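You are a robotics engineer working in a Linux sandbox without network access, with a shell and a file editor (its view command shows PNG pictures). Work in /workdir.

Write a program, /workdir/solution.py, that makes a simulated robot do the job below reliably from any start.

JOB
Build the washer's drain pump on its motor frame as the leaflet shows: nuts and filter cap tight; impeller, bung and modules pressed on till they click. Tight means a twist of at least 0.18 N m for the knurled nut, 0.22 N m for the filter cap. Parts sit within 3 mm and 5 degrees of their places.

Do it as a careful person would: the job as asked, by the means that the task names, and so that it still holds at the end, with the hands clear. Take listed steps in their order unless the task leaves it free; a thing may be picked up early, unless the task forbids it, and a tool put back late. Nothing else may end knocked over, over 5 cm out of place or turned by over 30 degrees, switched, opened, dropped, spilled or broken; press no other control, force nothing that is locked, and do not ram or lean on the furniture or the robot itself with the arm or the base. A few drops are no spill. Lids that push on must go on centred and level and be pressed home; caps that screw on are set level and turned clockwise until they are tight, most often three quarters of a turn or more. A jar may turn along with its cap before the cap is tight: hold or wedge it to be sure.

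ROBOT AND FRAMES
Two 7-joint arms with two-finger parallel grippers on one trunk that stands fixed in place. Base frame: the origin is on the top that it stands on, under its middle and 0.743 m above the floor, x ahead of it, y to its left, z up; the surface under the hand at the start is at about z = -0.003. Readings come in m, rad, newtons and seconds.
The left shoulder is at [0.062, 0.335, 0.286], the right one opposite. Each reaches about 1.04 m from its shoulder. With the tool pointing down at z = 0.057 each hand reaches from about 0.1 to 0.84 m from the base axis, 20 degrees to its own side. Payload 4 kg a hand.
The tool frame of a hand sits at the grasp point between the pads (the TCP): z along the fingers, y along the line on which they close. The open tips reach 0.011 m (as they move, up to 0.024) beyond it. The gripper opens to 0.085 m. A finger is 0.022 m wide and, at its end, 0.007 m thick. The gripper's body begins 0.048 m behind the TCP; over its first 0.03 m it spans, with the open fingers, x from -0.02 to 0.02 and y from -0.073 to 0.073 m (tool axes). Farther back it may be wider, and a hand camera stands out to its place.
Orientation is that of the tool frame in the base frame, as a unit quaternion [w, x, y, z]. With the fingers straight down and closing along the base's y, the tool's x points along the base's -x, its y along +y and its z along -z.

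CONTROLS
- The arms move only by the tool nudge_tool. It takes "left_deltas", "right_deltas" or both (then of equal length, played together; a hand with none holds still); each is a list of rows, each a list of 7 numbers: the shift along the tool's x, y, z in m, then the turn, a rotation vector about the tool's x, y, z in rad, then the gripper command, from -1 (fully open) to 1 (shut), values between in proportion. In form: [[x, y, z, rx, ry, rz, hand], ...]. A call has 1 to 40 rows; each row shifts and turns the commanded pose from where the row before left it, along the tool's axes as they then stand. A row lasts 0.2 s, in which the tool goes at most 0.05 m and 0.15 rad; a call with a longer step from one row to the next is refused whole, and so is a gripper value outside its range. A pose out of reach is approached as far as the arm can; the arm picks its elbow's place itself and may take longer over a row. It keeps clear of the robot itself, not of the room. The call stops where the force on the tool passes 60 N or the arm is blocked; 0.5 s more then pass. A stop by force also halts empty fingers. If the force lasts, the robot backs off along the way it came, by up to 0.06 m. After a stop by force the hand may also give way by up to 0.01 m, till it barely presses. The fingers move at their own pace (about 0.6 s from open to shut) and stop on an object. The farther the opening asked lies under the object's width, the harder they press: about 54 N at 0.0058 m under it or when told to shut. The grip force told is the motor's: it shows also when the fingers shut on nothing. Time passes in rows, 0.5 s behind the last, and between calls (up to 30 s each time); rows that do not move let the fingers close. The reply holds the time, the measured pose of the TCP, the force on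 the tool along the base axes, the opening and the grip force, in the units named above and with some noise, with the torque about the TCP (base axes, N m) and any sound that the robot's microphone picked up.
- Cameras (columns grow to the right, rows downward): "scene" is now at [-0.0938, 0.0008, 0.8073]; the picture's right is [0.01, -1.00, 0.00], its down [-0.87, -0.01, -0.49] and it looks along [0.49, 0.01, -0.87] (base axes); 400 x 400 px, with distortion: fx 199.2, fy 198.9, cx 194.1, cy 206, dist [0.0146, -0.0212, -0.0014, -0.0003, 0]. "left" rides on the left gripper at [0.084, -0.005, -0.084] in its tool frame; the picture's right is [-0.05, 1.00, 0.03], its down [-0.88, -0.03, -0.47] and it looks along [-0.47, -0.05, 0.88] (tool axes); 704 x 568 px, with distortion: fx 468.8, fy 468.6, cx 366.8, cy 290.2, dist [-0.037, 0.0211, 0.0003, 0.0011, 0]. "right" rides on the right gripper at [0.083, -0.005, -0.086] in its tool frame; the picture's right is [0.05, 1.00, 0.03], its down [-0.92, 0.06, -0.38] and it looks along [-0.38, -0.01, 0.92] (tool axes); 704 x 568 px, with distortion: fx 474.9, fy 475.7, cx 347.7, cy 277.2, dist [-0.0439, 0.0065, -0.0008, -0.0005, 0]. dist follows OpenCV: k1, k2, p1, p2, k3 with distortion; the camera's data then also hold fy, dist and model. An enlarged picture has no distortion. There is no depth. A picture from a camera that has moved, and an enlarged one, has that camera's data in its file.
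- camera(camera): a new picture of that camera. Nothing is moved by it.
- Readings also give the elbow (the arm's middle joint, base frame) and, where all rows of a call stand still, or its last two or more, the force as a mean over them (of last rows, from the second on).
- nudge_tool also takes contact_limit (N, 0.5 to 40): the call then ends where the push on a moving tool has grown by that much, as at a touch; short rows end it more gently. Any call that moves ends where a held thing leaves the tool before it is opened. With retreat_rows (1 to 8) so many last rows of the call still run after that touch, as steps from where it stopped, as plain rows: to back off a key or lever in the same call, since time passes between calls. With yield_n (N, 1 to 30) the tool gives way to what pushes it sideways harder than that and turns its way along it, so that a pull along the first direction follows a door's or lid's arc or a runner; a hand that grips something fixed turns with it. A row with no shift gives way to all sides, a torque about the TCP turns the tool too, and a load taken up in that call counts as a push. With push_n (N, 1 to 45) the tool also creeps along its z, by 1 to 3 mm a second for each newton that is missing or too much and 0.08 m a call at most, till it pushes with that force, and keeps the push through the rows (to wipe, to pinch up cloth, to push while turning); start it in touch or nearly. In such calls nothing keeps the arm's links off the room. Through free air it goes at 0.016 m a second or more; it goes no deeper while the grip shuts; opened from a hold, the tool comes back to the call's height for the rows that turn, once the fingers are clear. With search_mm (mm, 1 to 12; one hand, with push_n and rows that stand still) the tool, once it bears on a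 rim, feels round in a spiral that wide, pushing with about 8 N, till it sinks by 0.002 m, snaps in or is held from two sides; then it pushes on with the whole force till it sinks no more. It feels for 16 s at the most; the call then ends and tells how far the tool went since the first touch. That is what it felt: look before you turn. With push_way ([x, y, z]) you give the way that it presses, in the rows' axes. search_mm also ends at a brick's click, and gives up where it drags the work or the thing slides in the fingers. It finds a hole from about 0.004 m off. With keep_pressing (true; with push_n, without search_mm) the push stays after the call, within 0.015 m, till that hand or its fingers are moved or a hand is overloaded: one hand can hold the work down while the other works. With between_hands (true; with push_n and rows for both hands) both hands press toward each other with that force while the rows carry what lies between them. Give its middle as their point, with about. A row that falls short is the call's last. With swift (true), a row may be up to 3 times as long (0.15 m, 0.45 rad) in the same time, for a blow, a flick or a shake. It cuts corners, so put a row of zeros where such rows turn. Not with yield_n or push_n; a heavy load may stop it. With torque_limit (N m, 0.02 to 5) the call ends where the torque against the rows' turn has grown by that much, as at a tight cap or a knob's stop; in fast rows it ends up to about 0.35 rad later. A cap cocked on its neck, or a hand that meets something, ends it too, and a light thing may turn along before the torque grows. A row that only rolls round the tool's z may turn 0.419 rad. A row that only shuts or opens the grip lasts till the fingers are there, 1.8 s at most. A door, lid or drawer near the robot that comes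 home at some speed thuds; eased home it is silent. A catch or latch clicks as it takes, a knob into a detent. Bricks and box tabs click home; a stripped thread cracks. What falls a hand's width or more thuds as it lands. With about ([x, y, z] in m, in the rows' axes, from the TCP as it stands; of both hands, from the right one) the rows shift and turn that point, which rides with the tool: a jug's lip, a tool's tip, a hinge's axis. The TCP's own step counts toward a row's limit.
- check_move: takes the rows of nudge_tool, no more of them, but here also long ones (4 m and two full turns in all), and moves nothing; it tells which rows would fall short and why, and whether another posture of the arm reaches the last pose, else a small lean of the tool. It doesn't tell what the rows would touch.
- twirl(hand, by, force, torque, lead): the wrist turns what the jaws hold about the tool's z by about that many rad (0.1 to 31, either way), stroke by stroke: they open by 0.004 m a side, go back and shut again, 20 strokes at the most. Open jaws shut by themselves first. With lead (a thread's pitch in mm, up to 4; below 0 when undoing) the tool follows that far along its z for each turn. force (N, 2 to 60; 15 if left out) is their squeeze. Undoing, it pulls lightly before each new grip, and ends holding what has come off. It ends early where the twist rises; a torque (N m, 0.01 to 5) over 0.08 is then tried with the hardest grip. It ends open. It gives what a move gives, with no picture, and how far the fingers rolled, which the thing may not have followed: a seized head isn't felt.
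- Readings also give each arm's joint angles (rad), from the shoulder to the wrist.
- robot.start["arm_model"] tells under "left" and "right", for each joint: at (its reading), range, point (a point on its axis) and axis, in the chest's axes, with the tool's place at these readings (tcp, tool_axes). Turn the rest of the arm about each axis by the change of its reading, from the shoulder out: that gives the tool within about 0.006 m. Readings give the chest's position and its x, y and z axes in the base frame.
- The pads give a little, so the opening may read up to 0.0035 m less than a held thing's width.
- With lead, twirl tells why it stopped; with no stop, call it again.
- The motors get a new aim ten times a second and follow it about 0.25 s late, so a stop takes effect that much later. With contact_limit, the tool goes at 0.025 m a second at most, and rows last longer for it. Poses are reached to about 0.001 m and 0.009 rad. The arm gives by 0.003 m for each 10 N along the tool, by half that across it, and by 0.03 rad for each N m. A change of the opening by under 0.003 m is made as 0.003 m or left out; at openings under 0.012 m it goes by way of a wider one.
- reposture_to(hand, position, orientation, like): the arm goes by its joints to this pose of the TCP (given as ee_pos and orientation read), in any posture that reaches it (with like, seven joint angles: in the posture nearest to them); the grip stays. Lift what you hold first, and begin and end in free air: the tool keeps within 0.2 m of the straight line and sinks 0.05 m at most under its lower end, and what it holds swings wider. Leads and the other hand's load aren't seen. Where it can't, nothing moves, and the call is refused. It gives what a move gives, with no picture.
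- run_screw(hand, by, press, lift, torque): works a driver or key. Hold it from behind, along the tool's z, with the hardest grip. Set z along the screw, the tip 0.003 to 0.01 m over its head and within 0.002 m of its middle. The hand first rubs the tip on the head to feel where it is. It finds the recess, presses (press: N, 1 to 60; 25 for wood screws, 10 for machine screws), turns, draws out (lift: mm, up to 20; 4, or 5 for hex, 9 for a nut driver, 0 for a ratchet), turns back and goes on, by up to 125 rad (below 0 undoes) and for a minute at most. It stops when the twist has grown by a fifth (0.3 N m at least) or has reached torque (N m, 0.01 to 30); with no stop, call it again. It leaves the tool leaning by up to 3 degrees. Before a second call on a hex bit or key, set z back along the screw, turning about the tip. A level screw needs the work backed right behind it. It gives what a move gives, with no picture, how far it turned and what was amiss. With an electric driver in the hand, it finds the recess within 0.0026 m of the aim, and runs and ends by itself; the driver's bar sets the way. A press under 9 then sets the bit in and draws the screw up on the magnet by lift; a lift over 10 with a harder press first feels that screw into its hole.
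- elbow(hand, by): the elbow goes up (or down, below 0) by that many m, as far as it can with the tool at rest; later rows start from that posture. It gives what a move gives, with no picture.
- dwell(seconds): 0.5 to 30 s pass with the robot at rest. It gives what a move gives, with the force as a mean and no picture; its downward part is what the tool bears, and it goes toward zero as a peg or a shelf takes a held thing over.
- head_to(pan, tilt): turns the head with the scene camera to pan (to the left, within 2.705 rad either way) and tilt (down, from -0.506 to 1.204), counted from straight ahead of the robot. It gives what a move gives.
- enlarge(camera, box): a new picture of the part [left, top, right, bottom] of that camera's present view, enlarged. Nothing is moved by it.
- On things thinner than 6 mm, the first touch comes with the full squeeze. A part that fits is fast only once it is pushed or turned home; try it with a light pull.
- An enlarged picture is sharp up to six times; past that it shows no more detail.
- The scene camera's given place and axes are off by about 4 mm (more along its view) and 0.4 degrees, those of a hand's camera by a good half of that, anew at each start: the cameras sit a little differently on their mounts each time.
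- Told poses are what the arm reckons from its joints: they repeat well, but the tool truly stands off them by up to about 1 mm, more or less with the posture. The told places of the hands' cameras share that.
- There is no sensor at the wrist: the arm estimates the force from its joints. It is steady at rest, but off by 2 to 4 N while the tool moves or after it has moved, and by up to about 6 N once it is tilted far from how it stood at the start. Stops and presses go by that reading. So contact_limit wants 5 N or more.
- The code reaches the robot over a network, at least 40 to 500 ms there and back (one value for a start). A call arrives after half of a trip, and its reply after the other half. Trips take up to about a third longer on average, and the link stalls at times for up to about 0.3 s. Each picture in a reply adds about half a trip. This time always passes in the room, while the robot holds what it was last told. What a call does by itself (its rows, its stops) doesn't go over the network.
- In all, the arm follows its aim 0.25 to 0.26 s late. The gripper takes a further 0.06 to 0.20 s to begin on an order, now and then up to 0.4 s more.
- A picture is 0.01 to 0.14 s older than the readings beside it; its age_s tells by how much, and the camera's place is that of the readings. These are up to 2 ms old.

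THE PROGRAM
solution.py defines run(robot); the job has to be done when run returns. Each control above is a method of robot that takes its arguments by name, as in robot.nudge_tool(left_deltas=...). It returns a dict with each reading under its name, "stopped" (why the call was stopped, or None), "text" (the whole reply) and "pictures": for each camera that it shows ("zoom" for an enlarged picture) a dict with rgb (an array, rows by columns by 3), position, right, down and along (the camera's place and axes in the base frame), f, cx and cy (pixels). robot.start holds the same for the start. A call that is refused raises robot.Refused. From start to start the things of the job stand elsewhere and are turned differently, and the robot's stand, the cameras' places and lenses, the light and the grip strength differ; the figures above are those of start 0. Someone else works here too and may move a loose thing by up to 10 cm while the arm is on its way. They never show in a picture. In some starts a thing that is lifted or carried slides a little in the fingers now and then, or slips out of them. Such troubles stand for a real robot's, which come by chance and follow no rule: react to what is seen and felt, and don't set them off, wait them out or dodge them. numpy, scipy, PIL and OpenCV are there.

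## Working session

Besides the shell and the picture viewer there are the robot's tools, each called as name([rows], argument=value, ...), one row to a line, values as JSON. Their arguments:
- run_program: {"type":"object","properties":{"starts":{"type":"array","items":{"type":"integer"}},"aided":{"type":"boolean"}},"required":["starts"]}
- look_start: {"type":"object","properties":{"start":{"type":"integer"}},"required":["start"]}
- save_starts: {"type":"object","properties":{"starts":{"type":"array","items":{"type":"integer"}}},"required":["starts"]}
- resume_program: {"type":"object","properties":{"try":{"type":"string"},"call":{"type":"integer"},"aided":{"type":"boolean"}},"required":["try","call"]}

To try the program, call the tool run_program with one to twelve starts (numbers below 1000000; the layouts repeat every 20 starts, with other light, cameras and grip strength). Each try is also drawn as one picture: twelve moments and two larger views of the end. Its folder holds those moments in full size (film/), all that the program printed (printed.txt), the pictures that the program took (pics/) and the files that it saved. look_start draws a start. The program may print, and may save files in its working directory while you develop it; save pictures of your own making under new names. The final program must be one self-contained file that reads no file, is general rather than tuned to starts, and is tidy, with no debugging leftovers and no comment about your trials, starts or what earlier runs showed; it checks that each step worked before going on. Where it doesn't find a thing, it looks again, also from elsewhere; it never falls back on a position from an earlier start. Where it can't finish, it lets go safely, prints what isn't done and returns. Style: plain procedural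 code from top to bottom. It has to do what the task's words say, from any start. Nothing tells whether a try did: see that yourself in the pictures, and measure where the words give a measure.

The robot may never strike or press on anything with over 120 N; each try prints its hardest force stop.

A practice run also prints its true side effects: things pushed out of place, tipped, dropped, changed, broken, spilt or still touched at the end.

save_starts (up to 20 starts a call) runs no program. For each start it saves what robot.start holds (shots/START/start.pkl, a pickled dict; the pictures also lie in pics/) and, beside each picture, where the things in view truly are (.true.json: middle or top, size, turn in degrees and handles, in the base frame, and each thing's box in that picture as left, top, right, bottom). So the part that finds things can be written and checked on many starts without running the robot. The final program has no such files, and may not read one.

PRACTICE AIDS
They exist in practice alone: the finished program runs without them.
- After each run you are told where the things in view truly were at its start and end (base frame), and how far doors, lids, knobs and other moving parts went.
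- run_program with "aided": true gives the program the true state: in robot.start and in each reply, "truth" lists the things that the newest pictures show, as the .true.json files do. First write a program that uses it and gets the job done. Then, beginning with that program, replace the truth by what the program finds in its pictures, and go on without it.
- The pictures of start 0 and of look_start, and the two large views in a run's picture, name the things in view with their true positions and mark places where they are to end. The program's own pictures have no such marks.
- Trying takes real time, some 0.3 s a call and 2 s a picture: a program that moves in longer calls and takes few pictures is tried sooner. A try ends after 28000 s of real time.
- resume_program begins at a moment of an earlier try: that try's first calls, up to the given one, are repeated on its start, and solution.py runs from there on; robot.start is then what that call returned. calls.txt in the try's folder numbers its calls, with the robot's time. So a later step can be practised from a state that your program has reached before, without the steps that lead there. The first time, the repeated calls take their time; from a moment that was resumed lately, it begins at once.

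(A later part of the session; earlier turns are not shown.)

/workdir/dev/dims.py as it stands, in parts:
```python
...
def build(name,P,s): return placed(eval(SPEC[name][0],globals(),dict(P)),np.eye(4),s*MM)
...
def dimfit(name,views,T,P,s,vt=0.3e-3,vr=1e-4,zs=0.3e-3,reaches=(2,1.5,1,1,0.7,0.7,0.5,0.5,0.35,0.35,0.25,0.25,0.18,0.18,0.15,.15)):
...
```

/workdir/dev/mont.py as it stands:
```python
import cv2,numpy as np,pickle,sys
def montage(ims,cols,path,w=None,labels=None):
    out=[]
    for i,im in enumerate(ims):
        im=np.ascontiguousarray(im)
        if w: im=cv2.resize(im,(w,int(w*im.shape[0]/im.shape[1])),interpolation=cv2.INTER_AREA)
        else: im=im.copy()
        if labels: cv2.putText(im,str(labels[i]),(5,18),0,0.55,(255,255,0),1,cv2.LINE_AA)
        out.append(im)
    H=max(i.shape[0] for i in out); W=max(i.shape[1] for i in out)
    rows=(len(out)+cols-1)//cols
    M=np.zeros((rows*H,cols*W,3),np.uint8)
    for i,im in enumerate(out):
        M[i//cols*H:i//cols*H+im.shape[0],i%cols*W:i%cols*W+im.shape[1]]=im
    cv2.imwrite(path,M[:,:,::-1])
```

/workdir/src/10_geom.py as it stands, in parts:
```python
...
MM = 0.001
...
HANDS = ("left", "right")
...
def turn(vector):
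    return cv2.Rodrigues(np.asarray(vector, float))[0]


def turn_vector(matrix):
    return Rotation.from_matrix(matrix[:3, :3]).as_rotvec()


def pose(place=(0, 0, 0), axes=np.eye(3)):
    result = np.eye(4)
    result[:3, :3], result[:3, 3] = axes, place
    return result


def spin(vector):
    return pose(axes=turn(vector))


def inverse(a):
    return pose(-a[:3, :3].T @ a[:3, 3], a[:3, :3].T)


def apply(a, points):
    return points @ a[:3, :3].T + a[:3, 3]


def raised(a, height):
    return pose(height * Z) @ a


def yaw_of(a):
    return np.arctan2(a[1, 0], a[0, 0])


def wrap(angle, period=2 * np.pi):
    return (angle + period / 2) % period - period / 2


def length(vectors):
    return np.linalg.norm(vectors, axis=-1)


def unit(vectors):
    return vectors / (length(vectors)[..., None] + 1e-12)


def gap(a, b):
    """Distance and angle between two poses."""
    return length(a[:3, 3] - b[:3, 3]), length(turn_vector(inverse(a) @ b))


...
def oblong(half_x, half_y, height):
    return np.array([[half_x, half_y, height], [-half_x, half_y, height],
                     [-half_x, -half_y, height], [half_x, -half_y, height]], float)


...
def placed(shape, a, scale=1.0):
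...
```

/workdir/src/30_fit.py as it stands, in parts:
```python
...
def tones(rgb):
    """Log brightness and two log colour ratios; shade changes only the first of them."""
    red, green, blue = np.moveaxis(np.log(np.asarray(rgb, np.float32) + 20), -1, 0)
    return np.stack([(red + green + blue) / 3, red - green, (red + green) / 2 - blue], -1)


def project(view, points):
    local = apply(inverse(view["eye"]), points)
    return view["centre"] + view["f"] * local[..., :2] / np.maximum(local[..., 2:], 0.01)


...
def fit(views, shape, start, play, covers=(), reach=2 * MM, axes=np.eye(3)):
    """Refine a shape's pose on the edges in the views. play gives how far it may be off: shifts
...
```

View /workdir/tmp/a.png

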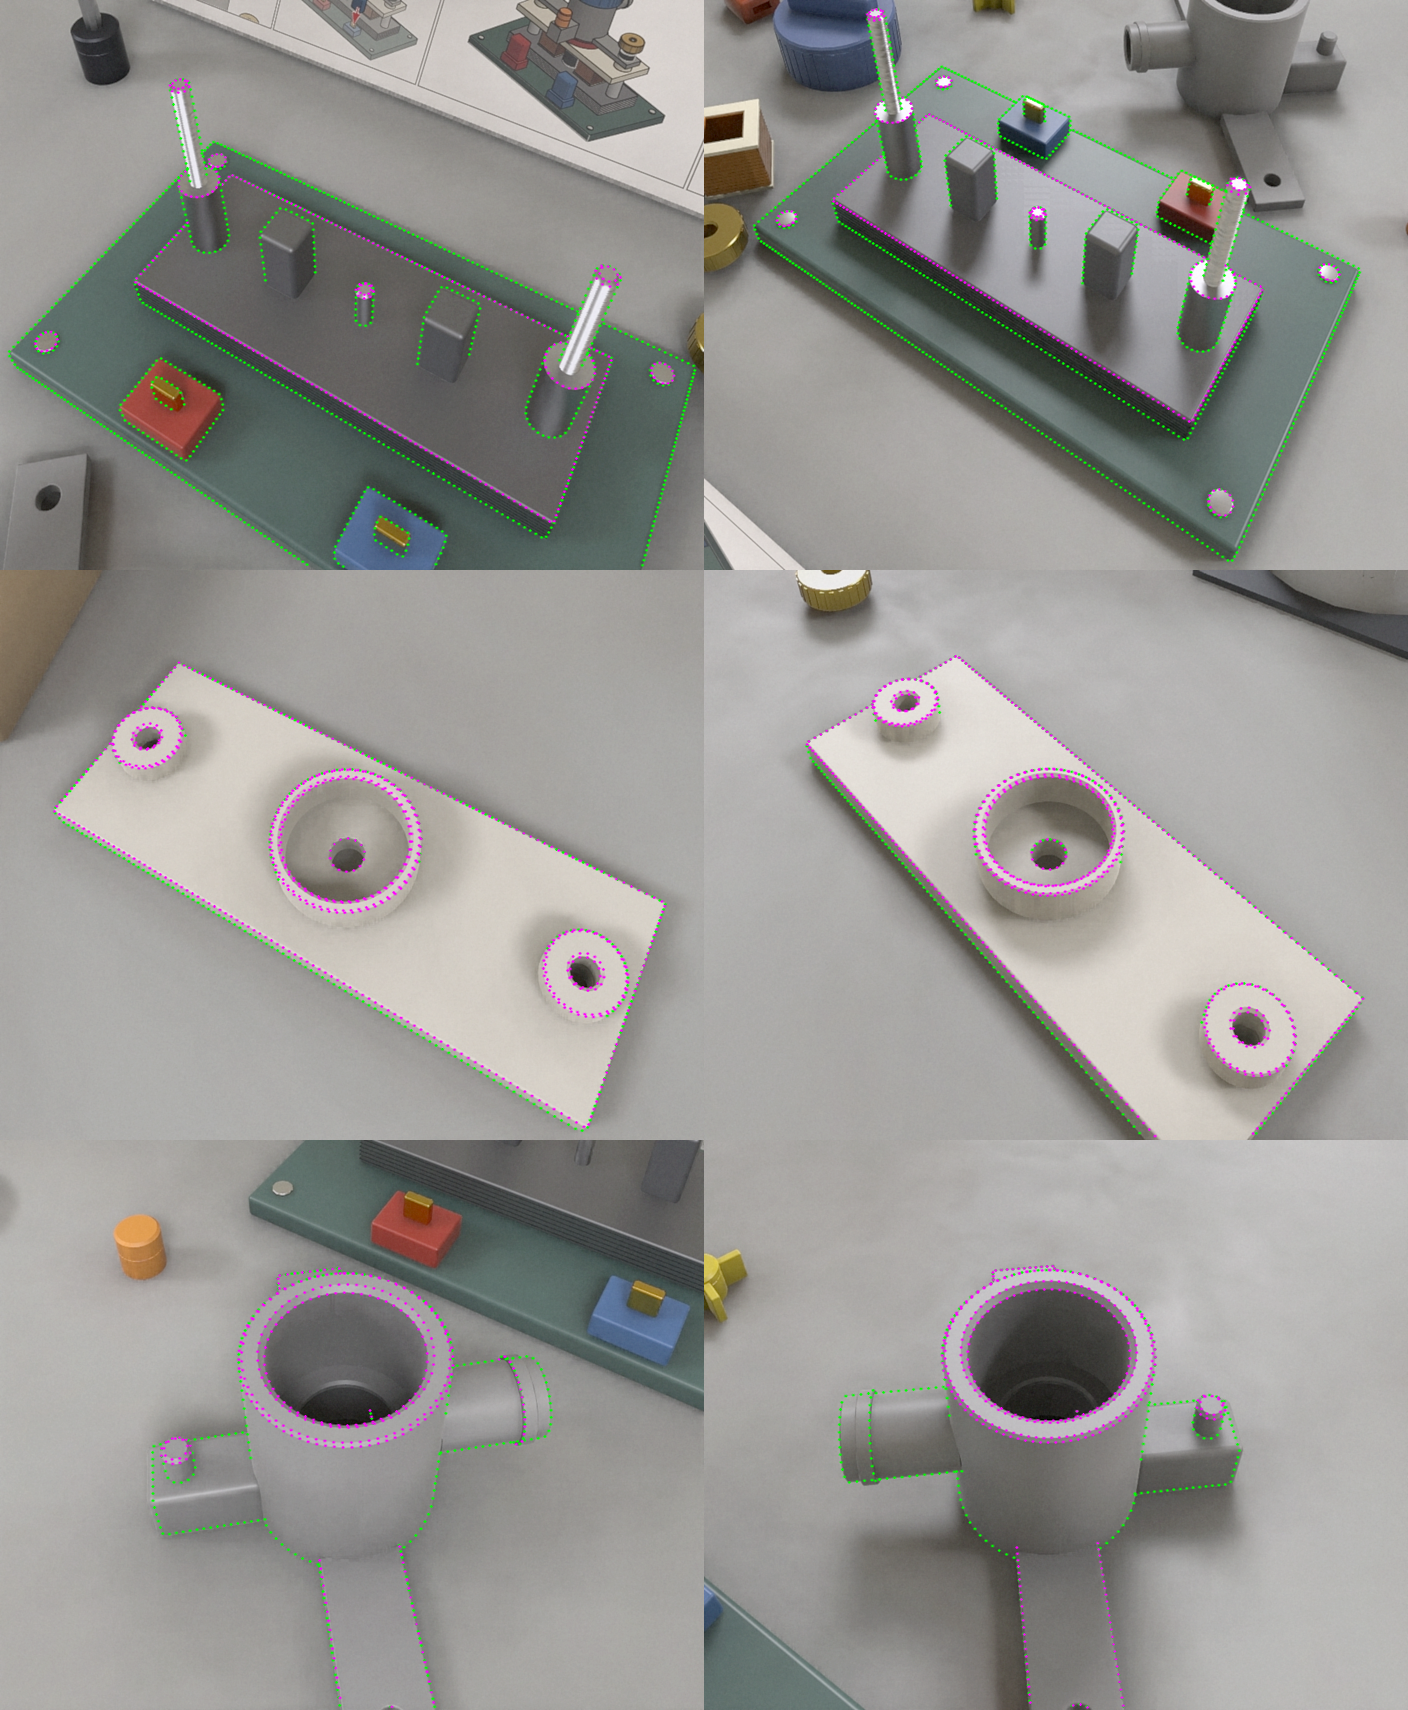

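```bash
cd /workdir; cat > dev/truth.py <<'EOF'
import json,os,numpy as np,glob
KIND={'magnet rotor':'rotor','copper coil':'coil','bearing plate':'plate','shaft seal':'seal','housing gasket':'gasket','pump housing':'housing','rubber buffer':'buffer','lint filter':'filter','impeller':'impeller','knurled nut':'nut','filter cap':'cap','drain bung':'bung','cut-out module':'cut-out','capacitor module':'capacitor'}
def truth(s,extra=()):
    out=[]
    L=[t for f in glob.glob(f'/workdir/shots/{s%20}/pics/*.true.json') for t in json.load(open(f))['things']]+list(extra)
    for t in L:
        if not any(o['name']==t['name'] and np.allclose(o['centre'],t['centre'],atol=0.004) for o in out): out.append(t)
    return out
EOF
python3 -c "
import sys; sys.path.insert(0,'dev')
from truth import *
for s in range(20):
    T=[t for t in truth(s) if t['name'] in KIND]
    l=[]
    for t in T:
        c=np.array(t['centre'][:2]); dl=np.linalg.norm(c-[.06,.333]); dr=np.linalg.norm(c-[.06,-.333])
        if min(dl,dr)<0.27 or min(dl,dr)>0.62: l.append(f\"{KIND[t['name']]}{c} {dl:.2f} {dr:.2f}\")
    p=[t for t in T if t['name']=='bearing plate']
    if p:
        p=p[0]; a=np.radians(p['yaw']); R=np.array([[np.cos(a),np.sin(a)],[-np.sin(a),np.cos(a)]])
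        for t in T:
            d=R@(np.array(t['centre'][:2])-p['centre'][:2])
            if t is not p and abs(d[0])<0.095 and abs(d[1])<0.045: l.append('UNDER '+t['name']+str(d.round(3)))
    print(s,len(T),l)
"
cat > src/40_motion.py <<'EOF'
# ---------------------------------------------------------------- moving the arms

OPEN = 0.085
DOWN = pose(axes=np.diag([-1.0, 1.0, -1.0]))
state = {}
arms = {}


class Trouble(Exception):
    """A step did not go as intended."""


def call(control, **arguments):
    try:
        reply = getattr(state["robot"], control)(**arguments)
    except state["robot"].Refused as refusal:
        raise Trouble(f"{control} was refused: {refusal}") from None
    if "time_s" in reply:
        state["reply"] = reply
    return reply


def reading(hand, name):
    return np.array(state["reply"][f"{hand}_{name}"], float)


def tool(hand):
    return pose(reading(hand, "ee_pos"), Rotation.from_quat(np.roll(reading(hand, "orientation"), -1)).as_matrix())


def downward(place, yaw=0.0, lean=0.0):
    """A tool pose that points down, its camera looking towards yaw; lean tips the camera's side up."""
    return pose(place, turn(yaw * Z)) @ DOWN @ spin(lean * Y)


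def other(hand):
    return HANDS[hand == "left"]


def forward(hand, joints):
    """The tool's pose at these joint angles, and a point on and the direction of each joint's axis."""
    model = arms[hand]["model"]
    chain, points, axes = state["chest"], [], []
    for point, axis, angle in zip(model["point"], model["axis"], joints - model["at"]):
        points.append(apply(chain, point))
        axes.append(chain[:3, :3] @ axis)
        rotation = turn(axis * angle)
        chain = chain @ pose(point - rotation @ point, rotation)
    return chain @ pose(model["tcp"], model["tool_axes"].T), np.array(points), np.array(axes)


def posture(hand, target, margin=0.05):
    """Joint angles, elbow up, that reach the target clear of the joints' ends; None if there are none."""
    model = arms[hand]["model"]
    wrist = apply(inverse(state["chest"]) @ target, -0.31 * Z) - model["point"][1]
    if not 0.24 < length(wrist) < 0.725:
        return None
    heading = np.arctan2(wrist[1], wrist[0]) * model["axis"][0, 2]
    joints = np.array([heading, 0.5, 0, 1.6, 0, 1.04, 0])
    joints[6] = yaw_of(inverse(forward(hand, joints)[0]) @ target) * np.sign(model["axis"][6] @ model["tool_axes"][2])
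    for _ in range(25):
        now, points, axes = forward(hand, joints)
        miss = np.r_[target[:3, 3] - now[:3, 3], 0.3 * cv2.Rodrigues(target[:3, :3] @ now[:3, :3].T)[0][:, 0]]
        if length(miss) < 0.2 * MM:
            joints = wrap(joints)
            slack = np.minimum(joints - model["range"][:, 0], model["range"][:, 1] - joints)
            return joints if (slack > margin * np.array([2, 2, 2, 0.4, 2, 2, 3])).all() else None
        slopes = np.vstack([np.cross(axes, now[:3, 3] - points).T, 0.3 * axes.T]) * [1, 1, 0, 1, 1, 1, 1]
        step = slopes.T @ np.linalg.solve(slopes @ slopes.T + 1e-5 * np.eye(6), miss)
        joints = joints + step * min(1, 0.5 / np.abs(step).max())
    return None


def line(start, end, stride=0.045, swing=0.14):
    """Poses from just after start to end, in even steps."""
    rotation = turn_vector(inverse(start) @ end)
    count = int(max(length(end[:3, 3] - start[:3, 3]) / stride, length(rotation) / swing)) + 1
    return [pose(start[:3, 3] + share * (end[:3, 3] - start[:3, 3]), start[:3, :3] @ turn(share * rotation))
            for share in np.arange(1, count + 1) / count]


def follow(hand, poses, opening=None, **options):
    """Send the tool through these poses, one row each. Returns the reply."""
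    arm = arms[hand]
    if opening is not None:
        arm["opening"] = float(np.clip(opening, 0, OPEN))
    for first in range(0, len(poses), 40):
        rows = []
        for target in poses[first:first + 40]:
            step = inverse(arm["aim"]) @ target
            rows.append([*map(float, step[:3, 3]), *map(float, turn_vector(step)), 1 - 2 * arm["opening"] / OPEN])
            arm["aim"] = target
        reply = call("nudge_tool", **{f"{hand}_deltas": rows}, **options)
        if reply["stopped"]:
            arm["aim"] = tool(hand)
            break
    return reply


def move(hand, target, opening=None, stride=0.045, **options):
    return follow(hand, line(arms[hand]["aim"], target, stride), opening, **options)


def grip(hand, opening):
    follow(hand, [arms[hand]["aim"]], opening)
    return float(reading(hand, "grip_width"))


def swing_path(hand, start, target):
    """Poses from start to target round the shoulder, turning the wrist the way its joint allows."""
    goal = posture(hand, target, 0)
    if goal is None:
        raise Trouble(f"the {hand} arm does not reach")
    now = reading(hand, "joint angles")
    shoulder = apply(state["chest"], arms[hand]["model"]["point"][0]) * [1, 1, 0]
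    ends = np.array([start[:3, 3], target[:3, 3]]) - shoulder
    radii, headings = length(ends[:, :2]), np.arctan2(ends[:, 1], ends[:, 0])
    sweep = length([radii.max() * (headings[1] - headings[0]), radii[1] - radii[0], ends[1, 2] - ends[0, 2]])
    shares = np.linspace(0, 1, 13)
    turning = sum(gap(forward(hand, now + a * (goal - now))[0], forward(hand, now + b * (goal - now))[0])[1]
                  for a, b in zip(shares, shares[1:]))
    count = int(max(sweep / 0.044, turning / 0.13)) + 1
    path = [start]
    for share in np.arange(1, count) / count:
        radius, heading, height = (np.interp(share, [0, 1], v) for v in (radii, headings, ends[:, 2]))
        place = shoulder + [radius * np.cos(heading), radius * np.sin(heading), height]
        path += line(path[-1], pose(place, forward(hand, now + share * (goal - now))[0][:3, :3]), 0.049, 0.148)
    return path[1:] + line(path[-1], target, 0.02, 0.08)


EOF
cat > src/50_look.py <<'EOF'
# ---------------------------------------------------------------- looking

def camera_pose(picture):
    axes = np.array([picture["right"], picture["down"], picture["along"]]).T
    return pose(picture["position"], Rotation.from_matrix(axes).as_matrix())


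def lens(camera):
    """What a camera would see now, without taking a picture."""
    picture = state["cameras"][camera]
    eye = tool(camera) @ arms[camera]["mount"] @ arms[camera]["trim"] if camera in HANDS else camera_pose(picture)
    return dict(rgb=picture["rgb"], f=picture["f"], centre=np.array([picture["cx"], picture["cy"]]), eye=eye)


def look(camera, points=None, margin=0.0):
    """Take a view: the whole field, or enlarged to hold these points and a margin round them."""
    whole = lens(camera)
    size = np.array(whole["rgb"].shape[1::-1], float)
    middle, share = size / 2, 1.0
    if points is not None:
        pixels = np.clip(project(whole, points), 0, size)
        border = margin * whole["f"] / length(points - whole["eye"][:3, 3]).min()
        share = np.clip(((np.ptp(pixels, axis=0) + 2 * border) / size).max(), 1 / 6, 1)
        middle = np.clip((pixels.min(0) + pixels.max(0)) / 2, share * size / 2, size - share * size / 2)
    box = np.clip(np.r_[middle - share * size / 2, middle + share * size / 2], 0, np.r_[size, size])
    picture = call("enlarge", camera=camera, box=box.tolist())["pictures"]["zoom"]
    view = dict(rgb=picture["rgb"], tones=cv2.GaussianBlur(tones(picture["rgb"]), (0, 0), 0.8), f=picture["f"],
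                centre=np.array([picture["cx"], picture["cy"]]), eye=camera_pose(picture), fingers=[])
    if camera in HANDS:
        view["tool"] = view["eye"] @ inverse(arms[camera]["mount"])
        view["eye"] = view["eye"] @ arms[camera]["trim"]
        view["fingers"] = placed(finger_shape(float(reading(camera, "grip_width"))), view["tool"])
    return view


def wake(robot):
    """Take over the readings that the robot starts with."""
    start = robot.start
    state.update(robot=robot, reply=start, cameras=dict(start["pictures"]),
                 chest=pose(start["chest position"], Rotation.from_matrix(np.transpose(start["chest axes"])).as_matrix()))
    for camera in HANDS + ("scene",):
        if camera not in state["cameras"]:
            state["cameras"][camera] = call("camera", camera=camera)["pictures"][camera]
    for hand in HANDS:
        model = {name: np.array(value, float) for name, value in start["arm_model"][hand].items()}
        model.update(axis=unit(model["axis"]), tool_axes=Rotation.from_matrix(model["tool_axes"]).as_matrix())
        arms[hand] = dict(model=model, aim=tool(hand), opening=OPEN, trim=np.eye(4),
                          mount=inverse(tool(hand)) @ camera_pose(state["cameras"][hand]))


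EOF
cat > dev/e4.py <<'EOF'
import pickle,time
np.set_printoptions(precision=2,suppress=True,linewidth=200)
def finger_shape(w): return []
LOG=[]
def shot(tag,cam,pts=None,m=0):
    v=look(cam,pts,m); v.pop('tones'); v['tag']=tag; v['cam']=cam
    v['other']={h:(tool(h),float(reading(h,'grip_width')),reading(h,'joint angles')) for h in HANDS}
    LOG.append(v); return v
def go(h,T,w=None):
    r=follow(h,swing_path(h,arms[h]['aim'],T),w)
    print(h,r['time_s'],(tool(h)[:3,3]-T[:3,3])*1000,turn_vector(tool(h)@inverse(T))*1000,reading(h,'joint angles')-posture(h,T,0),r['stopped'])
def aimed(h,P,yaw,lean,dist,v=-0.2):
    T=downward((0,0,0),yaw,lean); e=T@arms[h]['mount']
    return pose(P-dist*unit(e[:3,2]+v*e[:3,1])-e[:3,3])@T
def run(robot):
    wake(robot)
    F=pose([0.4845,-0.0436,-0.003],turn(Z*np.radians(-89)))
    box=apply(F,np.vstack([oblong(0.104,0.058,0)-[0,0.009,0],oblong(0.065,0,0.1)]))
    for h in HANDS:
        sg=1 if h=='left' else -1
        go(other(h),downward([0.3,-sg*0.5,0.33],-sg*1.57))
        for yaw,lean in ((0,0.0),(1.57,0.0),(3.14,0.0),(4.71,0.0),(4.71,0.55),(3.14,0.55),(1.57,0.55),(1.57,-0.35),(0,-0.35)):
            T=aimed(h,apply(F,np.array([0,0,0.03])),sg*yaw,lean,0.27)
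            if posture(h,T) is None: print('no',yaw,lean); continue
            go(h,T); shot('frame',h,box,0.005)
        shot('framewide',h); shot('framezoom',h,apply(F,np.array([[0.039,-0.054,0.02]])))
        T=downward(apply(F,np.array([0,-0.048,0.15])),sg*1.57); go(h,T,0)
        move(h,raised(T,-0.1)); r=move(h,raised(T,-0.125),stride=0.002,contact_limit=6); call('dwell',seconds=0.5); print('touch base',tool(h)[2,3]*1000,reading(h,'wrist_force'))
        move(h,T)
        if h=='left':
            for d in (0,0,0.3,0.3,0.3,-0.3,-0.3,-0.3,0.5,0.5,-0.5,-0.5):
                move(h,pose(d*MM*Y)@arms[h]['aim']); print(d,(tool(h)[:3,3]-T[:3,3])*1000,reading(h,'wrist_force'))
            for d in (0,0.2,0.2,0.2,-0.2,-0.2,-0.2,-0.2,-0.2):
                a=pose(d*MM*Y)@arms[h]['aim']; follow(h,[raised(a,0.002),a]); print('z',d,(tool(h)[:3,3]-T[:3,3])*1000,reading(h,'wrist_force'))
    go('right',downward([0.4,-0.26,0.25],-1.57,0))
    go('left',downward([0.4,0.1,0.25],1.57))
    for yaw,w in ((1.57,0.085),(1.57,0.03),(1.57,0),(3.14,0.03),(4.71,0.055)):
        go('left',downward([0.4,0.1,0.25],yaw),w); grip('left',w)
        go('right',aimed('right',np.array([0.4,0.1,0.32]),1.57,-0.95,0.33))
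        shot('gripper','right'); shot('gripperz','right',np.array([[0.4,0.1,0.22],[0.4,0.1,0.36]]),0.01); shot('own','left')
    pickle.dump(LOG,open('shots.pkl','wb'))
EOF
cat src/10_geom.py src/30_fit.py src/40_motion.py src/50_look.py dev/e4.py > solution.py
```

```text
0 16 ['plate[0.255 0.31 ] 0.20 0.67', 'nut[0.204 0.179] 0.21 0.53']
1 16 ['coil[ 0.717 -0.303] 0.91 0.66', 'gasket[0.267 0.35 ] 0.21 0.71', 'nut[ 0.239 -0.174] 0.54 0.24', 'cut-out[0.243 0.167] 0.25 0.53']
2 16 ['coil[0.233 0.324] 0.17 0.68', 'coil[0.294 0.254] 0.25 0.63', 'gasket[0.091 0.163] 0.17 0.50', 'nut[0.166 0.223] 0.15 0.57']
3 16 ['coil[0.234 0.131] 0.27 0.50', 'coil[0.318 0.33 ] 0.26 0.71', 'plate[0.266 0.232] 0.23 0.60', 'nut[ 0.215 -0.162] 0.52 0.23']
4 0 []
5 14 ['rotor[ 0.304 -0.404] 0.78 0.25', 'nut[ 0.241 -0.415] 0.77 0.20', 'nut[ 0.207 -0.189] 0.54 0.21']
6 16 ['cap[ 0.262 -0.329] 0.69 0.20']
7 16 ['gasket[0.149 0.238] 0.13 0.58', 'filter[0.197 0.162] 0.22 0.51', 'nut[ 0.298 -0.236] 0.62 0.26', 'nut[ 0.234 -0.326] 0.68 0.17']
8 14 ['coil[ 0.304 -0.229] 0.61 0.27', 'filter[ 0.292 -0.353] 0.72 0.23']
9 16 ['coil[ 0.246 -0.319] 0.68 0.19', 'cap[0.273 0.32 ] 0.21 0.69']
10 16 ['plate[0.228 0.22 ] 0.20 0.58', 'buffer[0.243 0.256] 0.20 0.62', 'cut-out[ 0.225 -0.125] 0.49 0.27', 'UNDER rubber buffer[ 0.019 -0.034]']
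11 16 ['coil[0.306 0.369] 0.25 0.74', 'plate[0.245 0.198] 0.23 0.56', 'gasket[0.212 0.45 ] 0.19 0.80']
12 16 ['rotor[ 0.283 -0.22 ] 0.60 0.25']
13 16 ['impeller[0.306 0.341] 0.25 0.72', 'cut-out[ 0.193 -0.145] 0.50 0.23']
14 16 ['rotor[0.222 0.161] 0.24 0.52', 'filter[ 0.26  -0.309] 0.67 0.20', 'nut[ 0.187 -0.177] 0.53 0.20']
15 16 ['rotor[ 0.254 -0.36 ] 0.72 0.20', 'buffer[ 0.273 -0.18 ] 0.56 0.26']
16 16 ['buffer[0.284 0.255] 0.24 0.63', 'cut-out[0.246 0.181] 0.24 0.55']
17 16 ['seal[ 0.287 -0.271] 0.65 0.24', 'cap[0.267 0.367] 0.21 0.73']
18 16 ['coil[ 0.18  -0.122] 0.47 0.24', 'plate[0.304 0.266] 0.25 0.65', 'filter[0.321 0.337] 0.26 0.72']
19 16 ['coil[ 0.238 -0.325] 0.68 0.18', 'seal[ 0.234 -0.175] 0.54 0.24']
```

run_program(starts=[0], aided=true)

```text
start 0: the program ran to its end; ended at 147 s after 101 calls; force stops 0; side effects: none; picture: runs/007_start0/film.png
truly, at the start (base frame, m): magnet rotor middle [0.548, 0.143, 0.029], turned -99.0 degrees; copper coil middle [0.515, -0.181, 0.011], turned 139.0 degrees; copper coil middle [0.634, -0.453, 0.011], turned 159.0 degrees; bearing plate middle [0.255, 0.31, 0.008], turned -103.0 degrees; shaft seal middle [0.437, -0.479, 0.003], turned -131.0 degrees; housing gasket middle [0.351, 0.165, 0.001]; pump housing middle [0.342, -0.029, 0.028], turned -139.0 degrees; rubber buffer middle [0.442, 0.163, 0.002], turned 29.0 degrees; lint filter middle [0.35, -0.299, 0.019], turned 68.0 degrees; impeller middle [0.353, -0.165, 0.004], turned 74.0 degrees; knurled nut middle [0.204, 0.179, 0.005], turned -17.0 degrees; knurled nut middle [0.548, -0.154, 0.005], turned 23.0 degrees; filter cap middle [0.433, -0.202, 0.018], turned -67.0 degrees; drain bung middle [0.376, 0.076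, 0.006], turned 44.0 degrees; cut-out module middle [0.434, -0.27, 0.005], turned -12.0 degrees; capacitor module middle [0.352, -0.216, 0.005], turned 132.0 degrees
truly, at the end (base frame, m): magnet rotor middle [0.548, 0.143, 0.029], turned -99.0 degrees; copper coil middle [0.515, -0.181, 0.011], turned 139.0 degrees; copper coil middle [0.634, -0.453, 0.011], turned 159.0 degrees; bearing plate middle [0.255, 0.31, 0.008], turned -103.0 degrees; housing gasket middle [0.351, 0.165, 0.001]; pump housing middle [0.342, -0.029, 0.028], turned -139.0 degrees; rubber buffer middle [0.442, 0.163, 0.002], turned 29.0 degrees; rubber buffer middle [0.296, -0.331, 0.002], turned -78.0 degrees; lint filter middle [0.35, -0.299, 0.019], turned 68.0 degrees; impeller middle [0.353, -0.165, 0.004], turned 74.0 degrees; knurled nut middle [0.204, 0.179, 0.005], turned -17.0 degrees; knurled nut middle [0.548, -0.154, 0.005], turned 23.0 degrees; filter cap middle [0.433, -0.202, 0.018], turned -67.0 degrees; drain bung middle [0.376, 0.076, 0.006], turned 44.0 degrees; cut-out module middle [0.434, -0.27, 0.005], turned -12.0 degrees; capacitor module middle [0.352, -0.216, 0.005], turned 132.0 degrees
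[ 0.   1.8 -1.7]
z 0.2 [0.09 0.44 0.3 ] [ 0.4  1.3 -1.4]
z -0.2 [-0.01  0.54 -0.2 ] [-0.8  0.2 -0.6]
z -0.2 [-0.11  0.64 -0.2 ] [ 0.2  1.8 -2.2]
z -0.2 [-0.21 -0.46 -0.5 ] [-0.7  1.3 -3.6]
z -0.2 [-0.11 -0.36 -0.5 ] [-0.7  1.2 -2.2]
z -0.2 [-0.21 -0.26 -0.1 ] [ 0.   1.5 -1.2]
left 68.8 [-0.8  0.8 -2.9] [-7.07 -7.07  0.8 ] [ 0.13 -0.    0.14  0.01 -0.   -0.01  0.01] None
right 73.3 [ 0.38  0.06 -2.2 ] [-6.  2.  0.] [-0.44  0.19 -0.93 -0.03  0.64  0.15 -0.45] None
right 77.0 [-0.17 -0.29 -1.2 ] [ 0.   0.  -0.8] [-0.34  0.08 -0.59 -0.01  0.36  0.05 -0.29] None
right 80.8 [ 0.1   0.09 -1.4 ] [-2.    2.   -3.59] [-0.12  0.01 -0.19 -0.01  0.11  0.   -0.09] None
right 84.6 [ 0.12  0.61 -1.7 ] [-7.08  4.23  6.1 ] [ 0.1   0.01  0.17 -0.   -0.1   0.01  0.08] None
no 4.71 0.55
right 88.4 [-0.13  0.33 -1.03] [-4.94 -1.11  1.17] [ 0.15  0.    0.18  0.   -0.07 -0.05  0.07] None
right 93.3 [-0.24 -0.12 -0.23] [-5.84  2.72 -0.03] [-0.61  0.24 -0.99 -0.03  0.85 -0.18 -0.77] None
right 96.2 [ 0.68 -0.37 -1.24] [-2.62  2.78 -1.29] [-0.21  0.06 -0.49 -0.02  0.32  0.09 -0.2 ] None
right 100.2 [ 0.26  0.56 -0.14] [-1.97  0.31 -0.35] [-0.61  0.17 -0.92 -0.03  0.53  0.26 -0.44] None
right 104.5 [ 0.19 -0.36 -0.3 ] [-5.66 -0.   -0.8 ] [-0.38  0.09 -0.61 -0.02  0.43  0.07 -0.37] None
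touch base 31.6 [ 1.5 -0.4  1.3]
right 113.5 [-0.4  0.6  0.6] [ 0.   -2.83  0.62] [-0.58  0.06 -0.7  -0.02  0.16  0.01 -0.18] None
left 117.0 [-1.2  0.   0.2] [-5.66 -5.65  2.21] [-0.24  0.01 -0.32  0.    0.11 -0.01 -0.11] None
left 118.7 [-1.1  0.5  0.1] [-7.07 -4.24  3.63] [-0.24  0.01 -0.32  0.    0.1  -0.01 -0.11] None
right 125.4 [ 0.21  0.55 -0.19] [-1.2  -1.22 -3.01] [-0.31  0.01 -0.33 -0.01  0.02 -0.02 -0.02] None
left 127.8 [-1.1  0.5  0.1] [-7.07 -4.24  3.63] [-0.25  0.01 -0.32  0.    0.1  -0.01 -0.11] None
right 129.6 [ 0.21  0.65 -0.29] [-2.46 -1.26  0.15] [-0.31  0.01 -0.33 -0.01  0.02 -0.02 -0.01] None
left 131.7 [-1.1  0.5  0.1] [-7.07 -4.24  3.63] [-0.25  0.01 -0.32  0.    0.1  -0.01 -0.11] None
right 133.5 [ 0.21  0.65 -0.29] [-2.46 -1.26  0.15] [-0.31  0.01 -0.33 -0.01  0.02 -0.02 -0.01] None
left 137.8 [-0.6  0.3  0.4] [-10.    -3.99  -0.41] [-0.03 -0.01 -0.04  0.01  0.   -0.01 -0.  ] None
right 139.6 [ 0.21  0.65 -0.29] [-2.46 -1.26  0.15] [-0.31  0.01 -0.33 -0.01  0.02 -0.02 -0.01] None
left 143.9 [-0.5  0.5  0.8] [-9.9  -1.4   0.98] [ 0.18 -0.01  0.24  0.01 -0.08 -0.    0.08] None
right 145.7 [ 0.21  0.65 -0.29] [-2.46 -1.26  0.15] [-0.31  0.01 -0.33 -0.01  0.02 -0.02 -0.01] None
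```

```bash
cd /workdir; ls -d runs/* | tail -1; cat $(ls -d runs/* | tail -1)/printed.txt | cut -c1-200 | head -46
```

```text
runs/007_start0
right 3.4 [-0.1  0.3  0.8] [-2.83 -0.   -3.63] [-0.87  0.01 -0.84 -0.02 -0.01  0.    0.03] None
left 5.5 [ 0.94 -0.21 -0.14] [ 4.  2. -2.] [-0.13  0.02 -0.25 -0.02  0.17  0.02 -0.12] None
left 9.3 [-0.19  0.33 -0.04] [ 2.83 -5.66  0.8 ] [ 0.09 -0.    0.15  0.01 -0.09  0.    0.07] None
left 13.1 [-0.21 -0.2   0.26] [ 0.    2.   -4.41] [ 0.26  0.03  0.52  0.01 -0.35  0.05  0.24] None
left 16.9 [ 0.3  -0.7   0.26] [ 1.41 -1.42 -3.27] [ 0.39  0.1   0.86  0.02 -0.6   0.12  0.39] None
no 4.71 0.55
left 21.4 [-0.84 -0.54 -0.57] [ 1.08 -3.03 -2.26] [ 0.56  0.1   0.82  0.02 -0.7  -0.19  0.62] None
left 25.6 [-0.26  0.55  0.03] [ 1.37  0.98 -0.95] [-0.37  0.07 -0.54 -0.01  0.39 -0.15 -0.33] None
left 28.6 [ 0.46 -0.26  0.35] [ 2.62 -5.57 -0.19] [-0.01  0.   -0.05 -0.    0.05  0.   -0.02] None
left 32.3 [-0.15 -0.31  0.15] [ 2.67 -2.01 -3.59] [-0.27  0.04 -0.4  -0.01  0.25  0.09 -0.2 ] None
left 36.6 [-0.11 -0.46 -0.5 ] [5.66 2.83 0.8 ] [-0.08  0.01 -0.14 -0.01  0.1   0.01 -0.08] None
touch base 31.099999999999998 [-0.6  0.3  0.1]
0 [-0.01 -0.16  0.1 ] [-2.7  0.  -2.8]
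0 [-0.01 -0.16  0.1 ] [-2.8  0.1 -2.7]
0.3 [-0.01 -0.16  0.2 ] [-2.8  0.1 -2.8]
0.3 [0.09 1.04 0.  ] [-1.9  0.2 -2.4]
0.3 [0.09 0.94 0.1 ] [-1.9  0.2 -2.4]
-0.3 [0.09 0.94 0.1 ] [-1.8  0.2 -2.5]
-0.3 [ 0.09 -0.16  0.4 ] [-2.4  1.2 -2.7]
-0.3 [-0.01 -0.16  0.1 ] [-2.4  1.1 -2.7]
0.5 [-0.01 -0.16  0.2 ] [-2.4  1.2 -2.7]
0.5 [-0.01  0.74  0.1 ] [-2.3  2.6 -1.3]
-0.5 [-0.01  0.74  0.1 ] [-2.3  2.6 -1.3]
-0.5 [ 0.09 -0.06  0.3 ] [-1.4  1.1 -2.5]
z 0 [0.09 0.04 0.  ] [-1.4  1.5 -1.9]
z 0.2 [-0.01  0.34  0.  ] [-0.9  2.  -1.5]
z 0.2 [ 0.09  0.34 -0.2 ] [ 0.   1.8 -1.7]
z 0.2 [0.09 0.44 0.3 ] [ 0.4  1.3 -1.4]
z -0.2 [-0.01  0.54 -0.2 ] [-0.8  0.2 -0.6]
z -0.2 [-0.11  0.64 -0.2 ] [ 0.2  1.8 -2.2]
z -0.2 [-0.21 -0.46 -0.5 ] [-0.7  1.3 -3.6]
z -0.2 [-0.11 -0.36 -0.5 ] [-0.7  1.2 -2.2]
z -0.2 [-0.21 -0.26 -0.1 ] [ 0.   1.5 -1.2]
left 68.8 [-0.8  0.8 -2.9] [-7.07 -7.07  0.8 ] [ 0.13 -0.    0.14  0.01 -0.   -0.01  0.01] None
right 73.3 [ 0.38  0.06 -2.2 ] [-6.  2.  0.] [-0.44  0.19 -0.93 -0.03  0.64  0.15 -0.45] None
right 77.0 [-0.17 -0.29 -1.2 ] [ 0.   0.  -0.8] [-0.34  0.08 -0.59 -0.01  0.36  0.05 -0.29] None
right 80.8 [ 0.1   0.09 -1.4 ] [-2.    2.   -3.59] [-0.12  0.01 -0.19 -0.01  0.11  0.   -0.09] None
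right 84.6 [ 0.12  0.61 -1.7 ] [-7.08  4.23  6.1 ] [ 0.1   0.01  0.17 -0.   -0.1   0.01  0.08] None
no 4.71 0.55
right 88.4 [-0.13  0.33 -1.03] [-4.94 -1.11  1.17] [ 0.15  0.    0.18  0.   -0.07 -0.05  0.07] None
right 93.3 [-0.24 -0.12 -0.23] [-5.84  2.72 -0.03] [-0.61  0.24 -0.99 -0.03  0.85 -0.18 -0.77] None
right 96.2 [ 0.68 -0.37 -1.24] [-2.62  2.78 -1.29] [-0.21  0.06 -0.49 -0.02  0.32  0.09 -0.2 ] None
right 100.2 [ 0.26  0.56 -0.14] [-1.97  0.31 -0.35] [-0.61  0.17 -0.92 -0.03  0.53  0.26 -0.44] None
right 104.5 [ 0.19 -0.36 -0.3 ] [-5.66 -0.   -0.8 ] [-0.38  0.09 -0.61 -0.02  0.43  0.07 -0.37] None
touch base 31.6 [ 1.5 -0.4  1.3]
right 113.5 [-0.4  0.6  0.6] [ 0.   -2.83  0.62] [-0.58  0.06 -0.7  -0.02  0.16  0.01 -0.18] None
```

```bash
cd /workdir; cat > dev/cal.py <<'EOF'
import sys; sys.argv=sys.argv[:1]
__name__='x'
exec(open('dev/dims.py').read())
L=pickle.load(open('runs/007_start0/shots.pkl','rb'))
for v in L: v['tones']=cv2.GaussianBlur(tones(v['rgb']),(0,0),0.8)
def parse(s): return {k:float(v.strip('?')) for k,v in (x.split('=') for x in s.split())}
P=parse("bx=202.94 by=113.86 bz=9.80 bo=-8.90 cx=151.01 cy=56.13 cz=23.15 wr=3.60 wz=11.17 wx=92.07 wy1=38.72 wy2=-56.34 p=12.99 pz=53.05 px=29.08 spr=6.74 spz=54.71 sr=2.89 sz=99.04 kx=25.20 ky=19.41 kz=19.83 ox=38.74 oy=-53.46 lx=9.10 ly=3.49 lz=29.13 pr=2.78 piz=40.59")
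F=pose([0.4845,-0.0436,-0.003],turn(Z*np.radians(-89)))
TR={}; s=1.022
for it in range(2):
  sh=build('frame',P,s); ss=[]
  for h in HANDS:
    V=[v for v in L if v['tag']=='frame' and v['cam']==h]
    obs=[]
    for v in V:
        v.setdefault('told',v['eye']); v['eye']=v['told']@TR.get(h,np.eye(4))
        T,sup=fit([v],sh,F,[0.01]*3+[0.01,0.01,0.05],reach=4*MM); obs.append(inverse(v['eye'])@T)
    K=apply(np.eye(4),np.array([[0,0,0.02]]))
    def res(x):
        tr=pose(x[:3],turn(x[3:6])); FF=F@pose(x[6:9],turn(x[9:12])); out=[]
        for v,o in zip(V,obs):
            E=inverse(FF)@v['told']@tr@pose(o[:3,3]*(1+x[12]),o[:3,:3]); out.append(np.r_[E[:3,3]/1e-4,turn_vector(E)/1e-3])
        return np.concatenate(out)
    r=least_squares(res,np.zeros(13)); x=r.x
    print(h,'trim',x[:6]*1000,'F',x[6:12]*1000,'s',s*(1+x[12])); ss.append(s*(1+x[12]))
    if it: print(r.fun.reshape(-1,6).T*np.array([.1,.1,.1,1,1,1])[:,None])
    TR[h]=pose(x[:3],turn(x[3:6]))
    for v in V: v['eye']=v['told']@TR[h]
    if it:
        for v in L:
            if v['cam']==h and v['tag'] in('framewide','framezoom'):
                v['eye']=v['eye']@TR[h]; T2,sup=fit([v],sh,V[-1]['eye']@obs[-1],[0.01,0.01,0,0,0,0],axes=v['eye'][:3,:3]); print(v['tag'],v['f'],V[-1]['f'],((inverse(v['eye'])@T2)[:3,3]-obs[-1][:3,3])*1000,sup)
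  s=np.mean(ss)
  P,Ts=dimfit('frame',[v for v in L if v['tag']=='frame'],F,P,s,reaches=(1,0.7,.5,.35,.25,.25,.18,.15))
pickle.dump(TR,open('tmp/trim0.pkl','wb'))
montage([(((v['rgb']/255.)**0.55)*255).astype(np.uint8) for v in L if v['tag'] in('gripper','gripperz','own')][:15],3,'tmp/a.png',470)
EOF
python3 dev/cal.py
```

```text
left trim [ -1.293 -17.292  85.907   0.386  -0.281   4.48 ] F [ 0.05   0.351  9.35   1.217 -0.759 -3.615] s 0.6966927712072501
right trim [ -1.503 -17.375  86.344   0.548   0.003   3.933] F [-0.412 -0.262  9.596  0.732  0.025 -4.544] s 0.6941711617049741
frame bx=202.73 by=116.25 bz=12.15? bo=-8.27 cx=151.87 cy=58.18 cz=26.10? wr=3.23 wz=11.17? wx=91.81 wy1=40.24 wy2=-57.28 p=13.00 pz=52.12? px=29.79 spr=7.02 spz=55.85? sr=2.61 sz=98.09? kx=23.63 ky=20.53 kz=19.88? ox=39.19 oy=-53.32 lx=8.63 ly=1.32 lz=29.03? pr=2.86 piz=39.16? G [ 0.082  0.105  0.674 -4.037] D 1.338171426608253
left trim [ -0.554 -51.465 256.946   9.499   9.442 -17.302] F [  0.231   0.475  28.094 -16.921  -3.252  21.534] s 0.03354051402085439
[[  0.142  -0.592   0.221  -0.157   0.399   0.164   0.063  -0.239]
 [ -0.374   0.488  -0.358   0.126  -0.005  -0.141   0.504  -0.239]
 [ -0.029  -0.307  -0.      0.331  -0.23    0.23   -0.042   0.047]
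 [ 10.145   3.595   1.077   2.018   2.529 -12.462  11.922 -18.822]
 [  1.504  20.536  -4.087 -15.161  14.815 -34.758  11.155   5.995]
 [ -1.394   4.617  -0.695  -4.478   6.06   -9.482   0.076   5.296]]
framewide 461.1 747.8 [-0.107 -0.056  0.105] 0.4668327454173348
framezoom 2751.8 747.8 [-0.108  1.198  0.052] 0.7086322745605835
right trim [ -0.693 -51.767 259.106  -0.149   3.39   -7.147] F [  0.561  -0.107  28.686 -14.475  -3.234   7.354] s 0.020738767361818906
[[  0.063   0.295  -0.119  -0.166  -0.201   0.401  -0.009  -0.265]
 [ -0.386   0.037   0.336  -0.075   0.023  -0.241   0.231   0.074]
 [ -1.096  -0.123   0.12   -0.645   0.582   0.231   0.215   0.716]
 [-14.328  -2.236   0.737  -0.652  27.531   6.477  -4.45  -13.08 ]
 [ -9.975 -29.275  -3.588  28.824   2.455  21.553 -18.985   8.991]
 [ -0.586  -4.668   0.073   4.731  -0.884   0.923  -4.849   5.259]]
framewide 456.7 760.2 [-0.068  0.026  0.037] 0.4353117382962747
framezoom 2776.8 760.2 [-0.229  1.137 -0.011] 0.6419788762554166<string>:62: RuntimeWarning: Mean of empty slice.
numpy/_core/_methods.py:144: RuntimeWarning: invalid value encountered in scalar divide
  ret = ret.dtype.type(ret / rcount)
Traceback (most recent call last):
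  File "/workdir/dev/cal.py", line 34, in <module>
    P,Ts=dimfit('frame',[v for v in L if v['tag']=='frame'],F,P,s,reaches=(1,0.7,.5,.35,.25,.25,.18,.15))
         ~~~~~~^^^^^^^^^^^^^^^^^^^^^^^^^^^^^^^^^^^^^^^^^^^^^^^^^^^^^^^^^^^^^^^^^^^^^^^^^^^^^^^^^^^^^^^^^^
  File "<string>", line 63, in dimfit
  File "<string>", line 58, in nearest_edges
ValueError: cannot convert float NaN to integer
```

View /workdir/tmp/a.png

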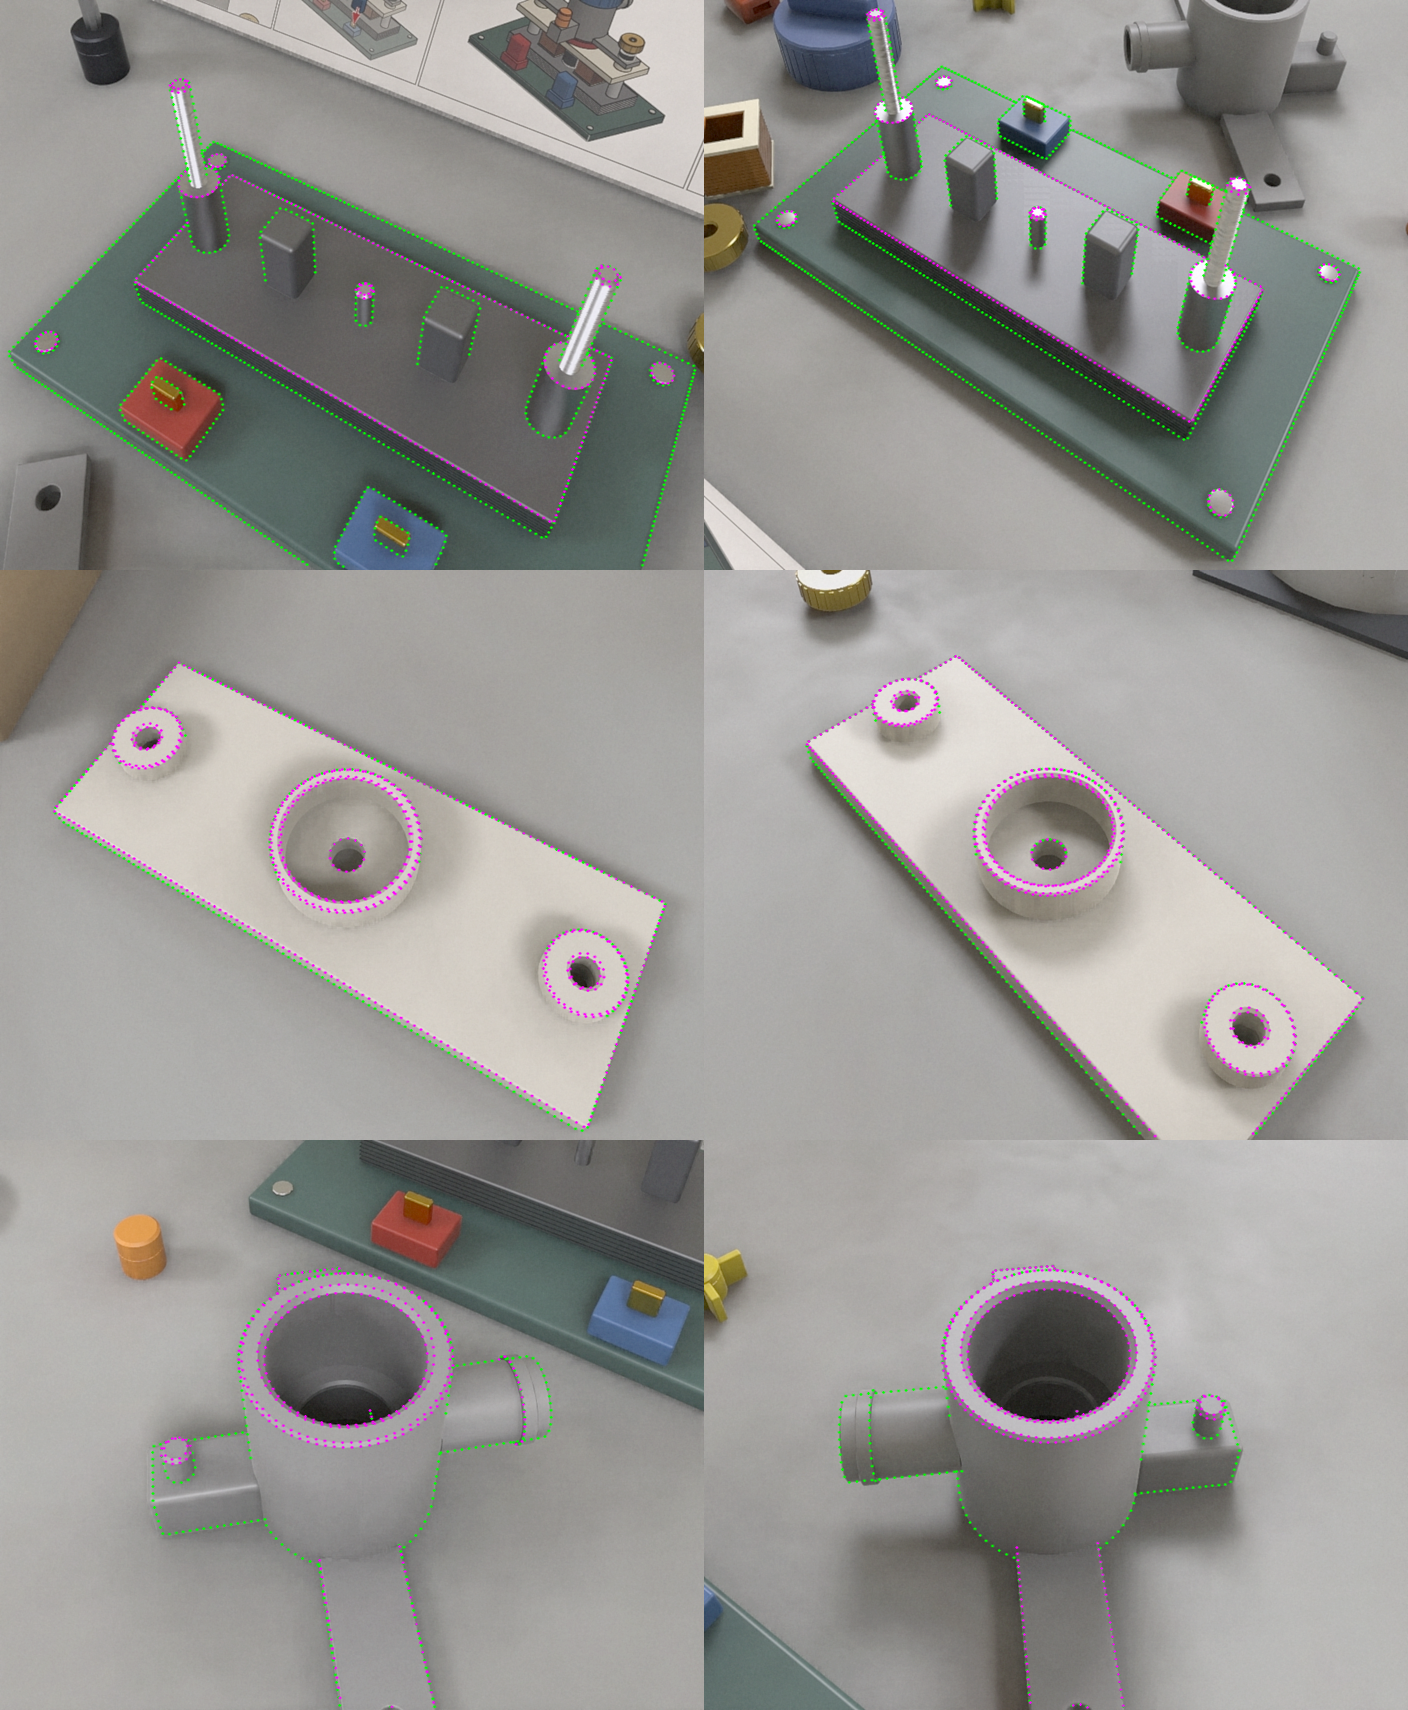

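```bash
cd /workdir; sed -i 's/return np.concatenate(out)$/return np.r_[np.concatenate(out),x[12]*1e5]/' dev/cal.py; python3 dev/cal.py
```

```text
left trim [-1.729 -0.45   1.968  0.483  0.058  3.742] F [-0.037  0.272  0.112  1.207 -0.878 -2.848] s 1.0219999919513025
right trim [-1.844 -0.605  2.201  0.612 -0.486  5.304] F [-0.889 -0.346  0.291  0.722  0.187 -5.926] s 1.0219999839492189
frame bx=202.91 by=113.91 bz=9.45 bo=-8.86 cx=151.07 cy=56.24 cz=22.90 wr=3.58 wz=10.80 wx=92.14 wy1=38.69 wy2=-56.43 p=12.69 pz=52.11 px=28.72 spr=6.78 spz=54.28 sr=2.90 sz=98.19 kx=25.24 ky=19.37 kz=19.48 ox=38.83 oy=-53.45 lx=9.06 ly=3.41 lz=29.09 pr=2.83 piz=40.35 G [-0.089  0.468  0.346 -4.39 ] D 0.8226763503793192
left trim [-1.712 -0.386  1.937  0.66   0.021  3.697] F [-0.053  0.241  0.387  0.731 -1.254 -2.783] s 1.0219999805266666Traceback (most recent call last):
  File "/workdir/dev/cal.py", line 26, in <module>
    if it: print(r.fun.reshape(-1,6).T*np.array([.1,.1,.1,1,1,1])[:,None])
                 ~~~~~~~~~~~~~^^^^^^
ValueError: cannot reshape array of size 49 into shape (6)
```

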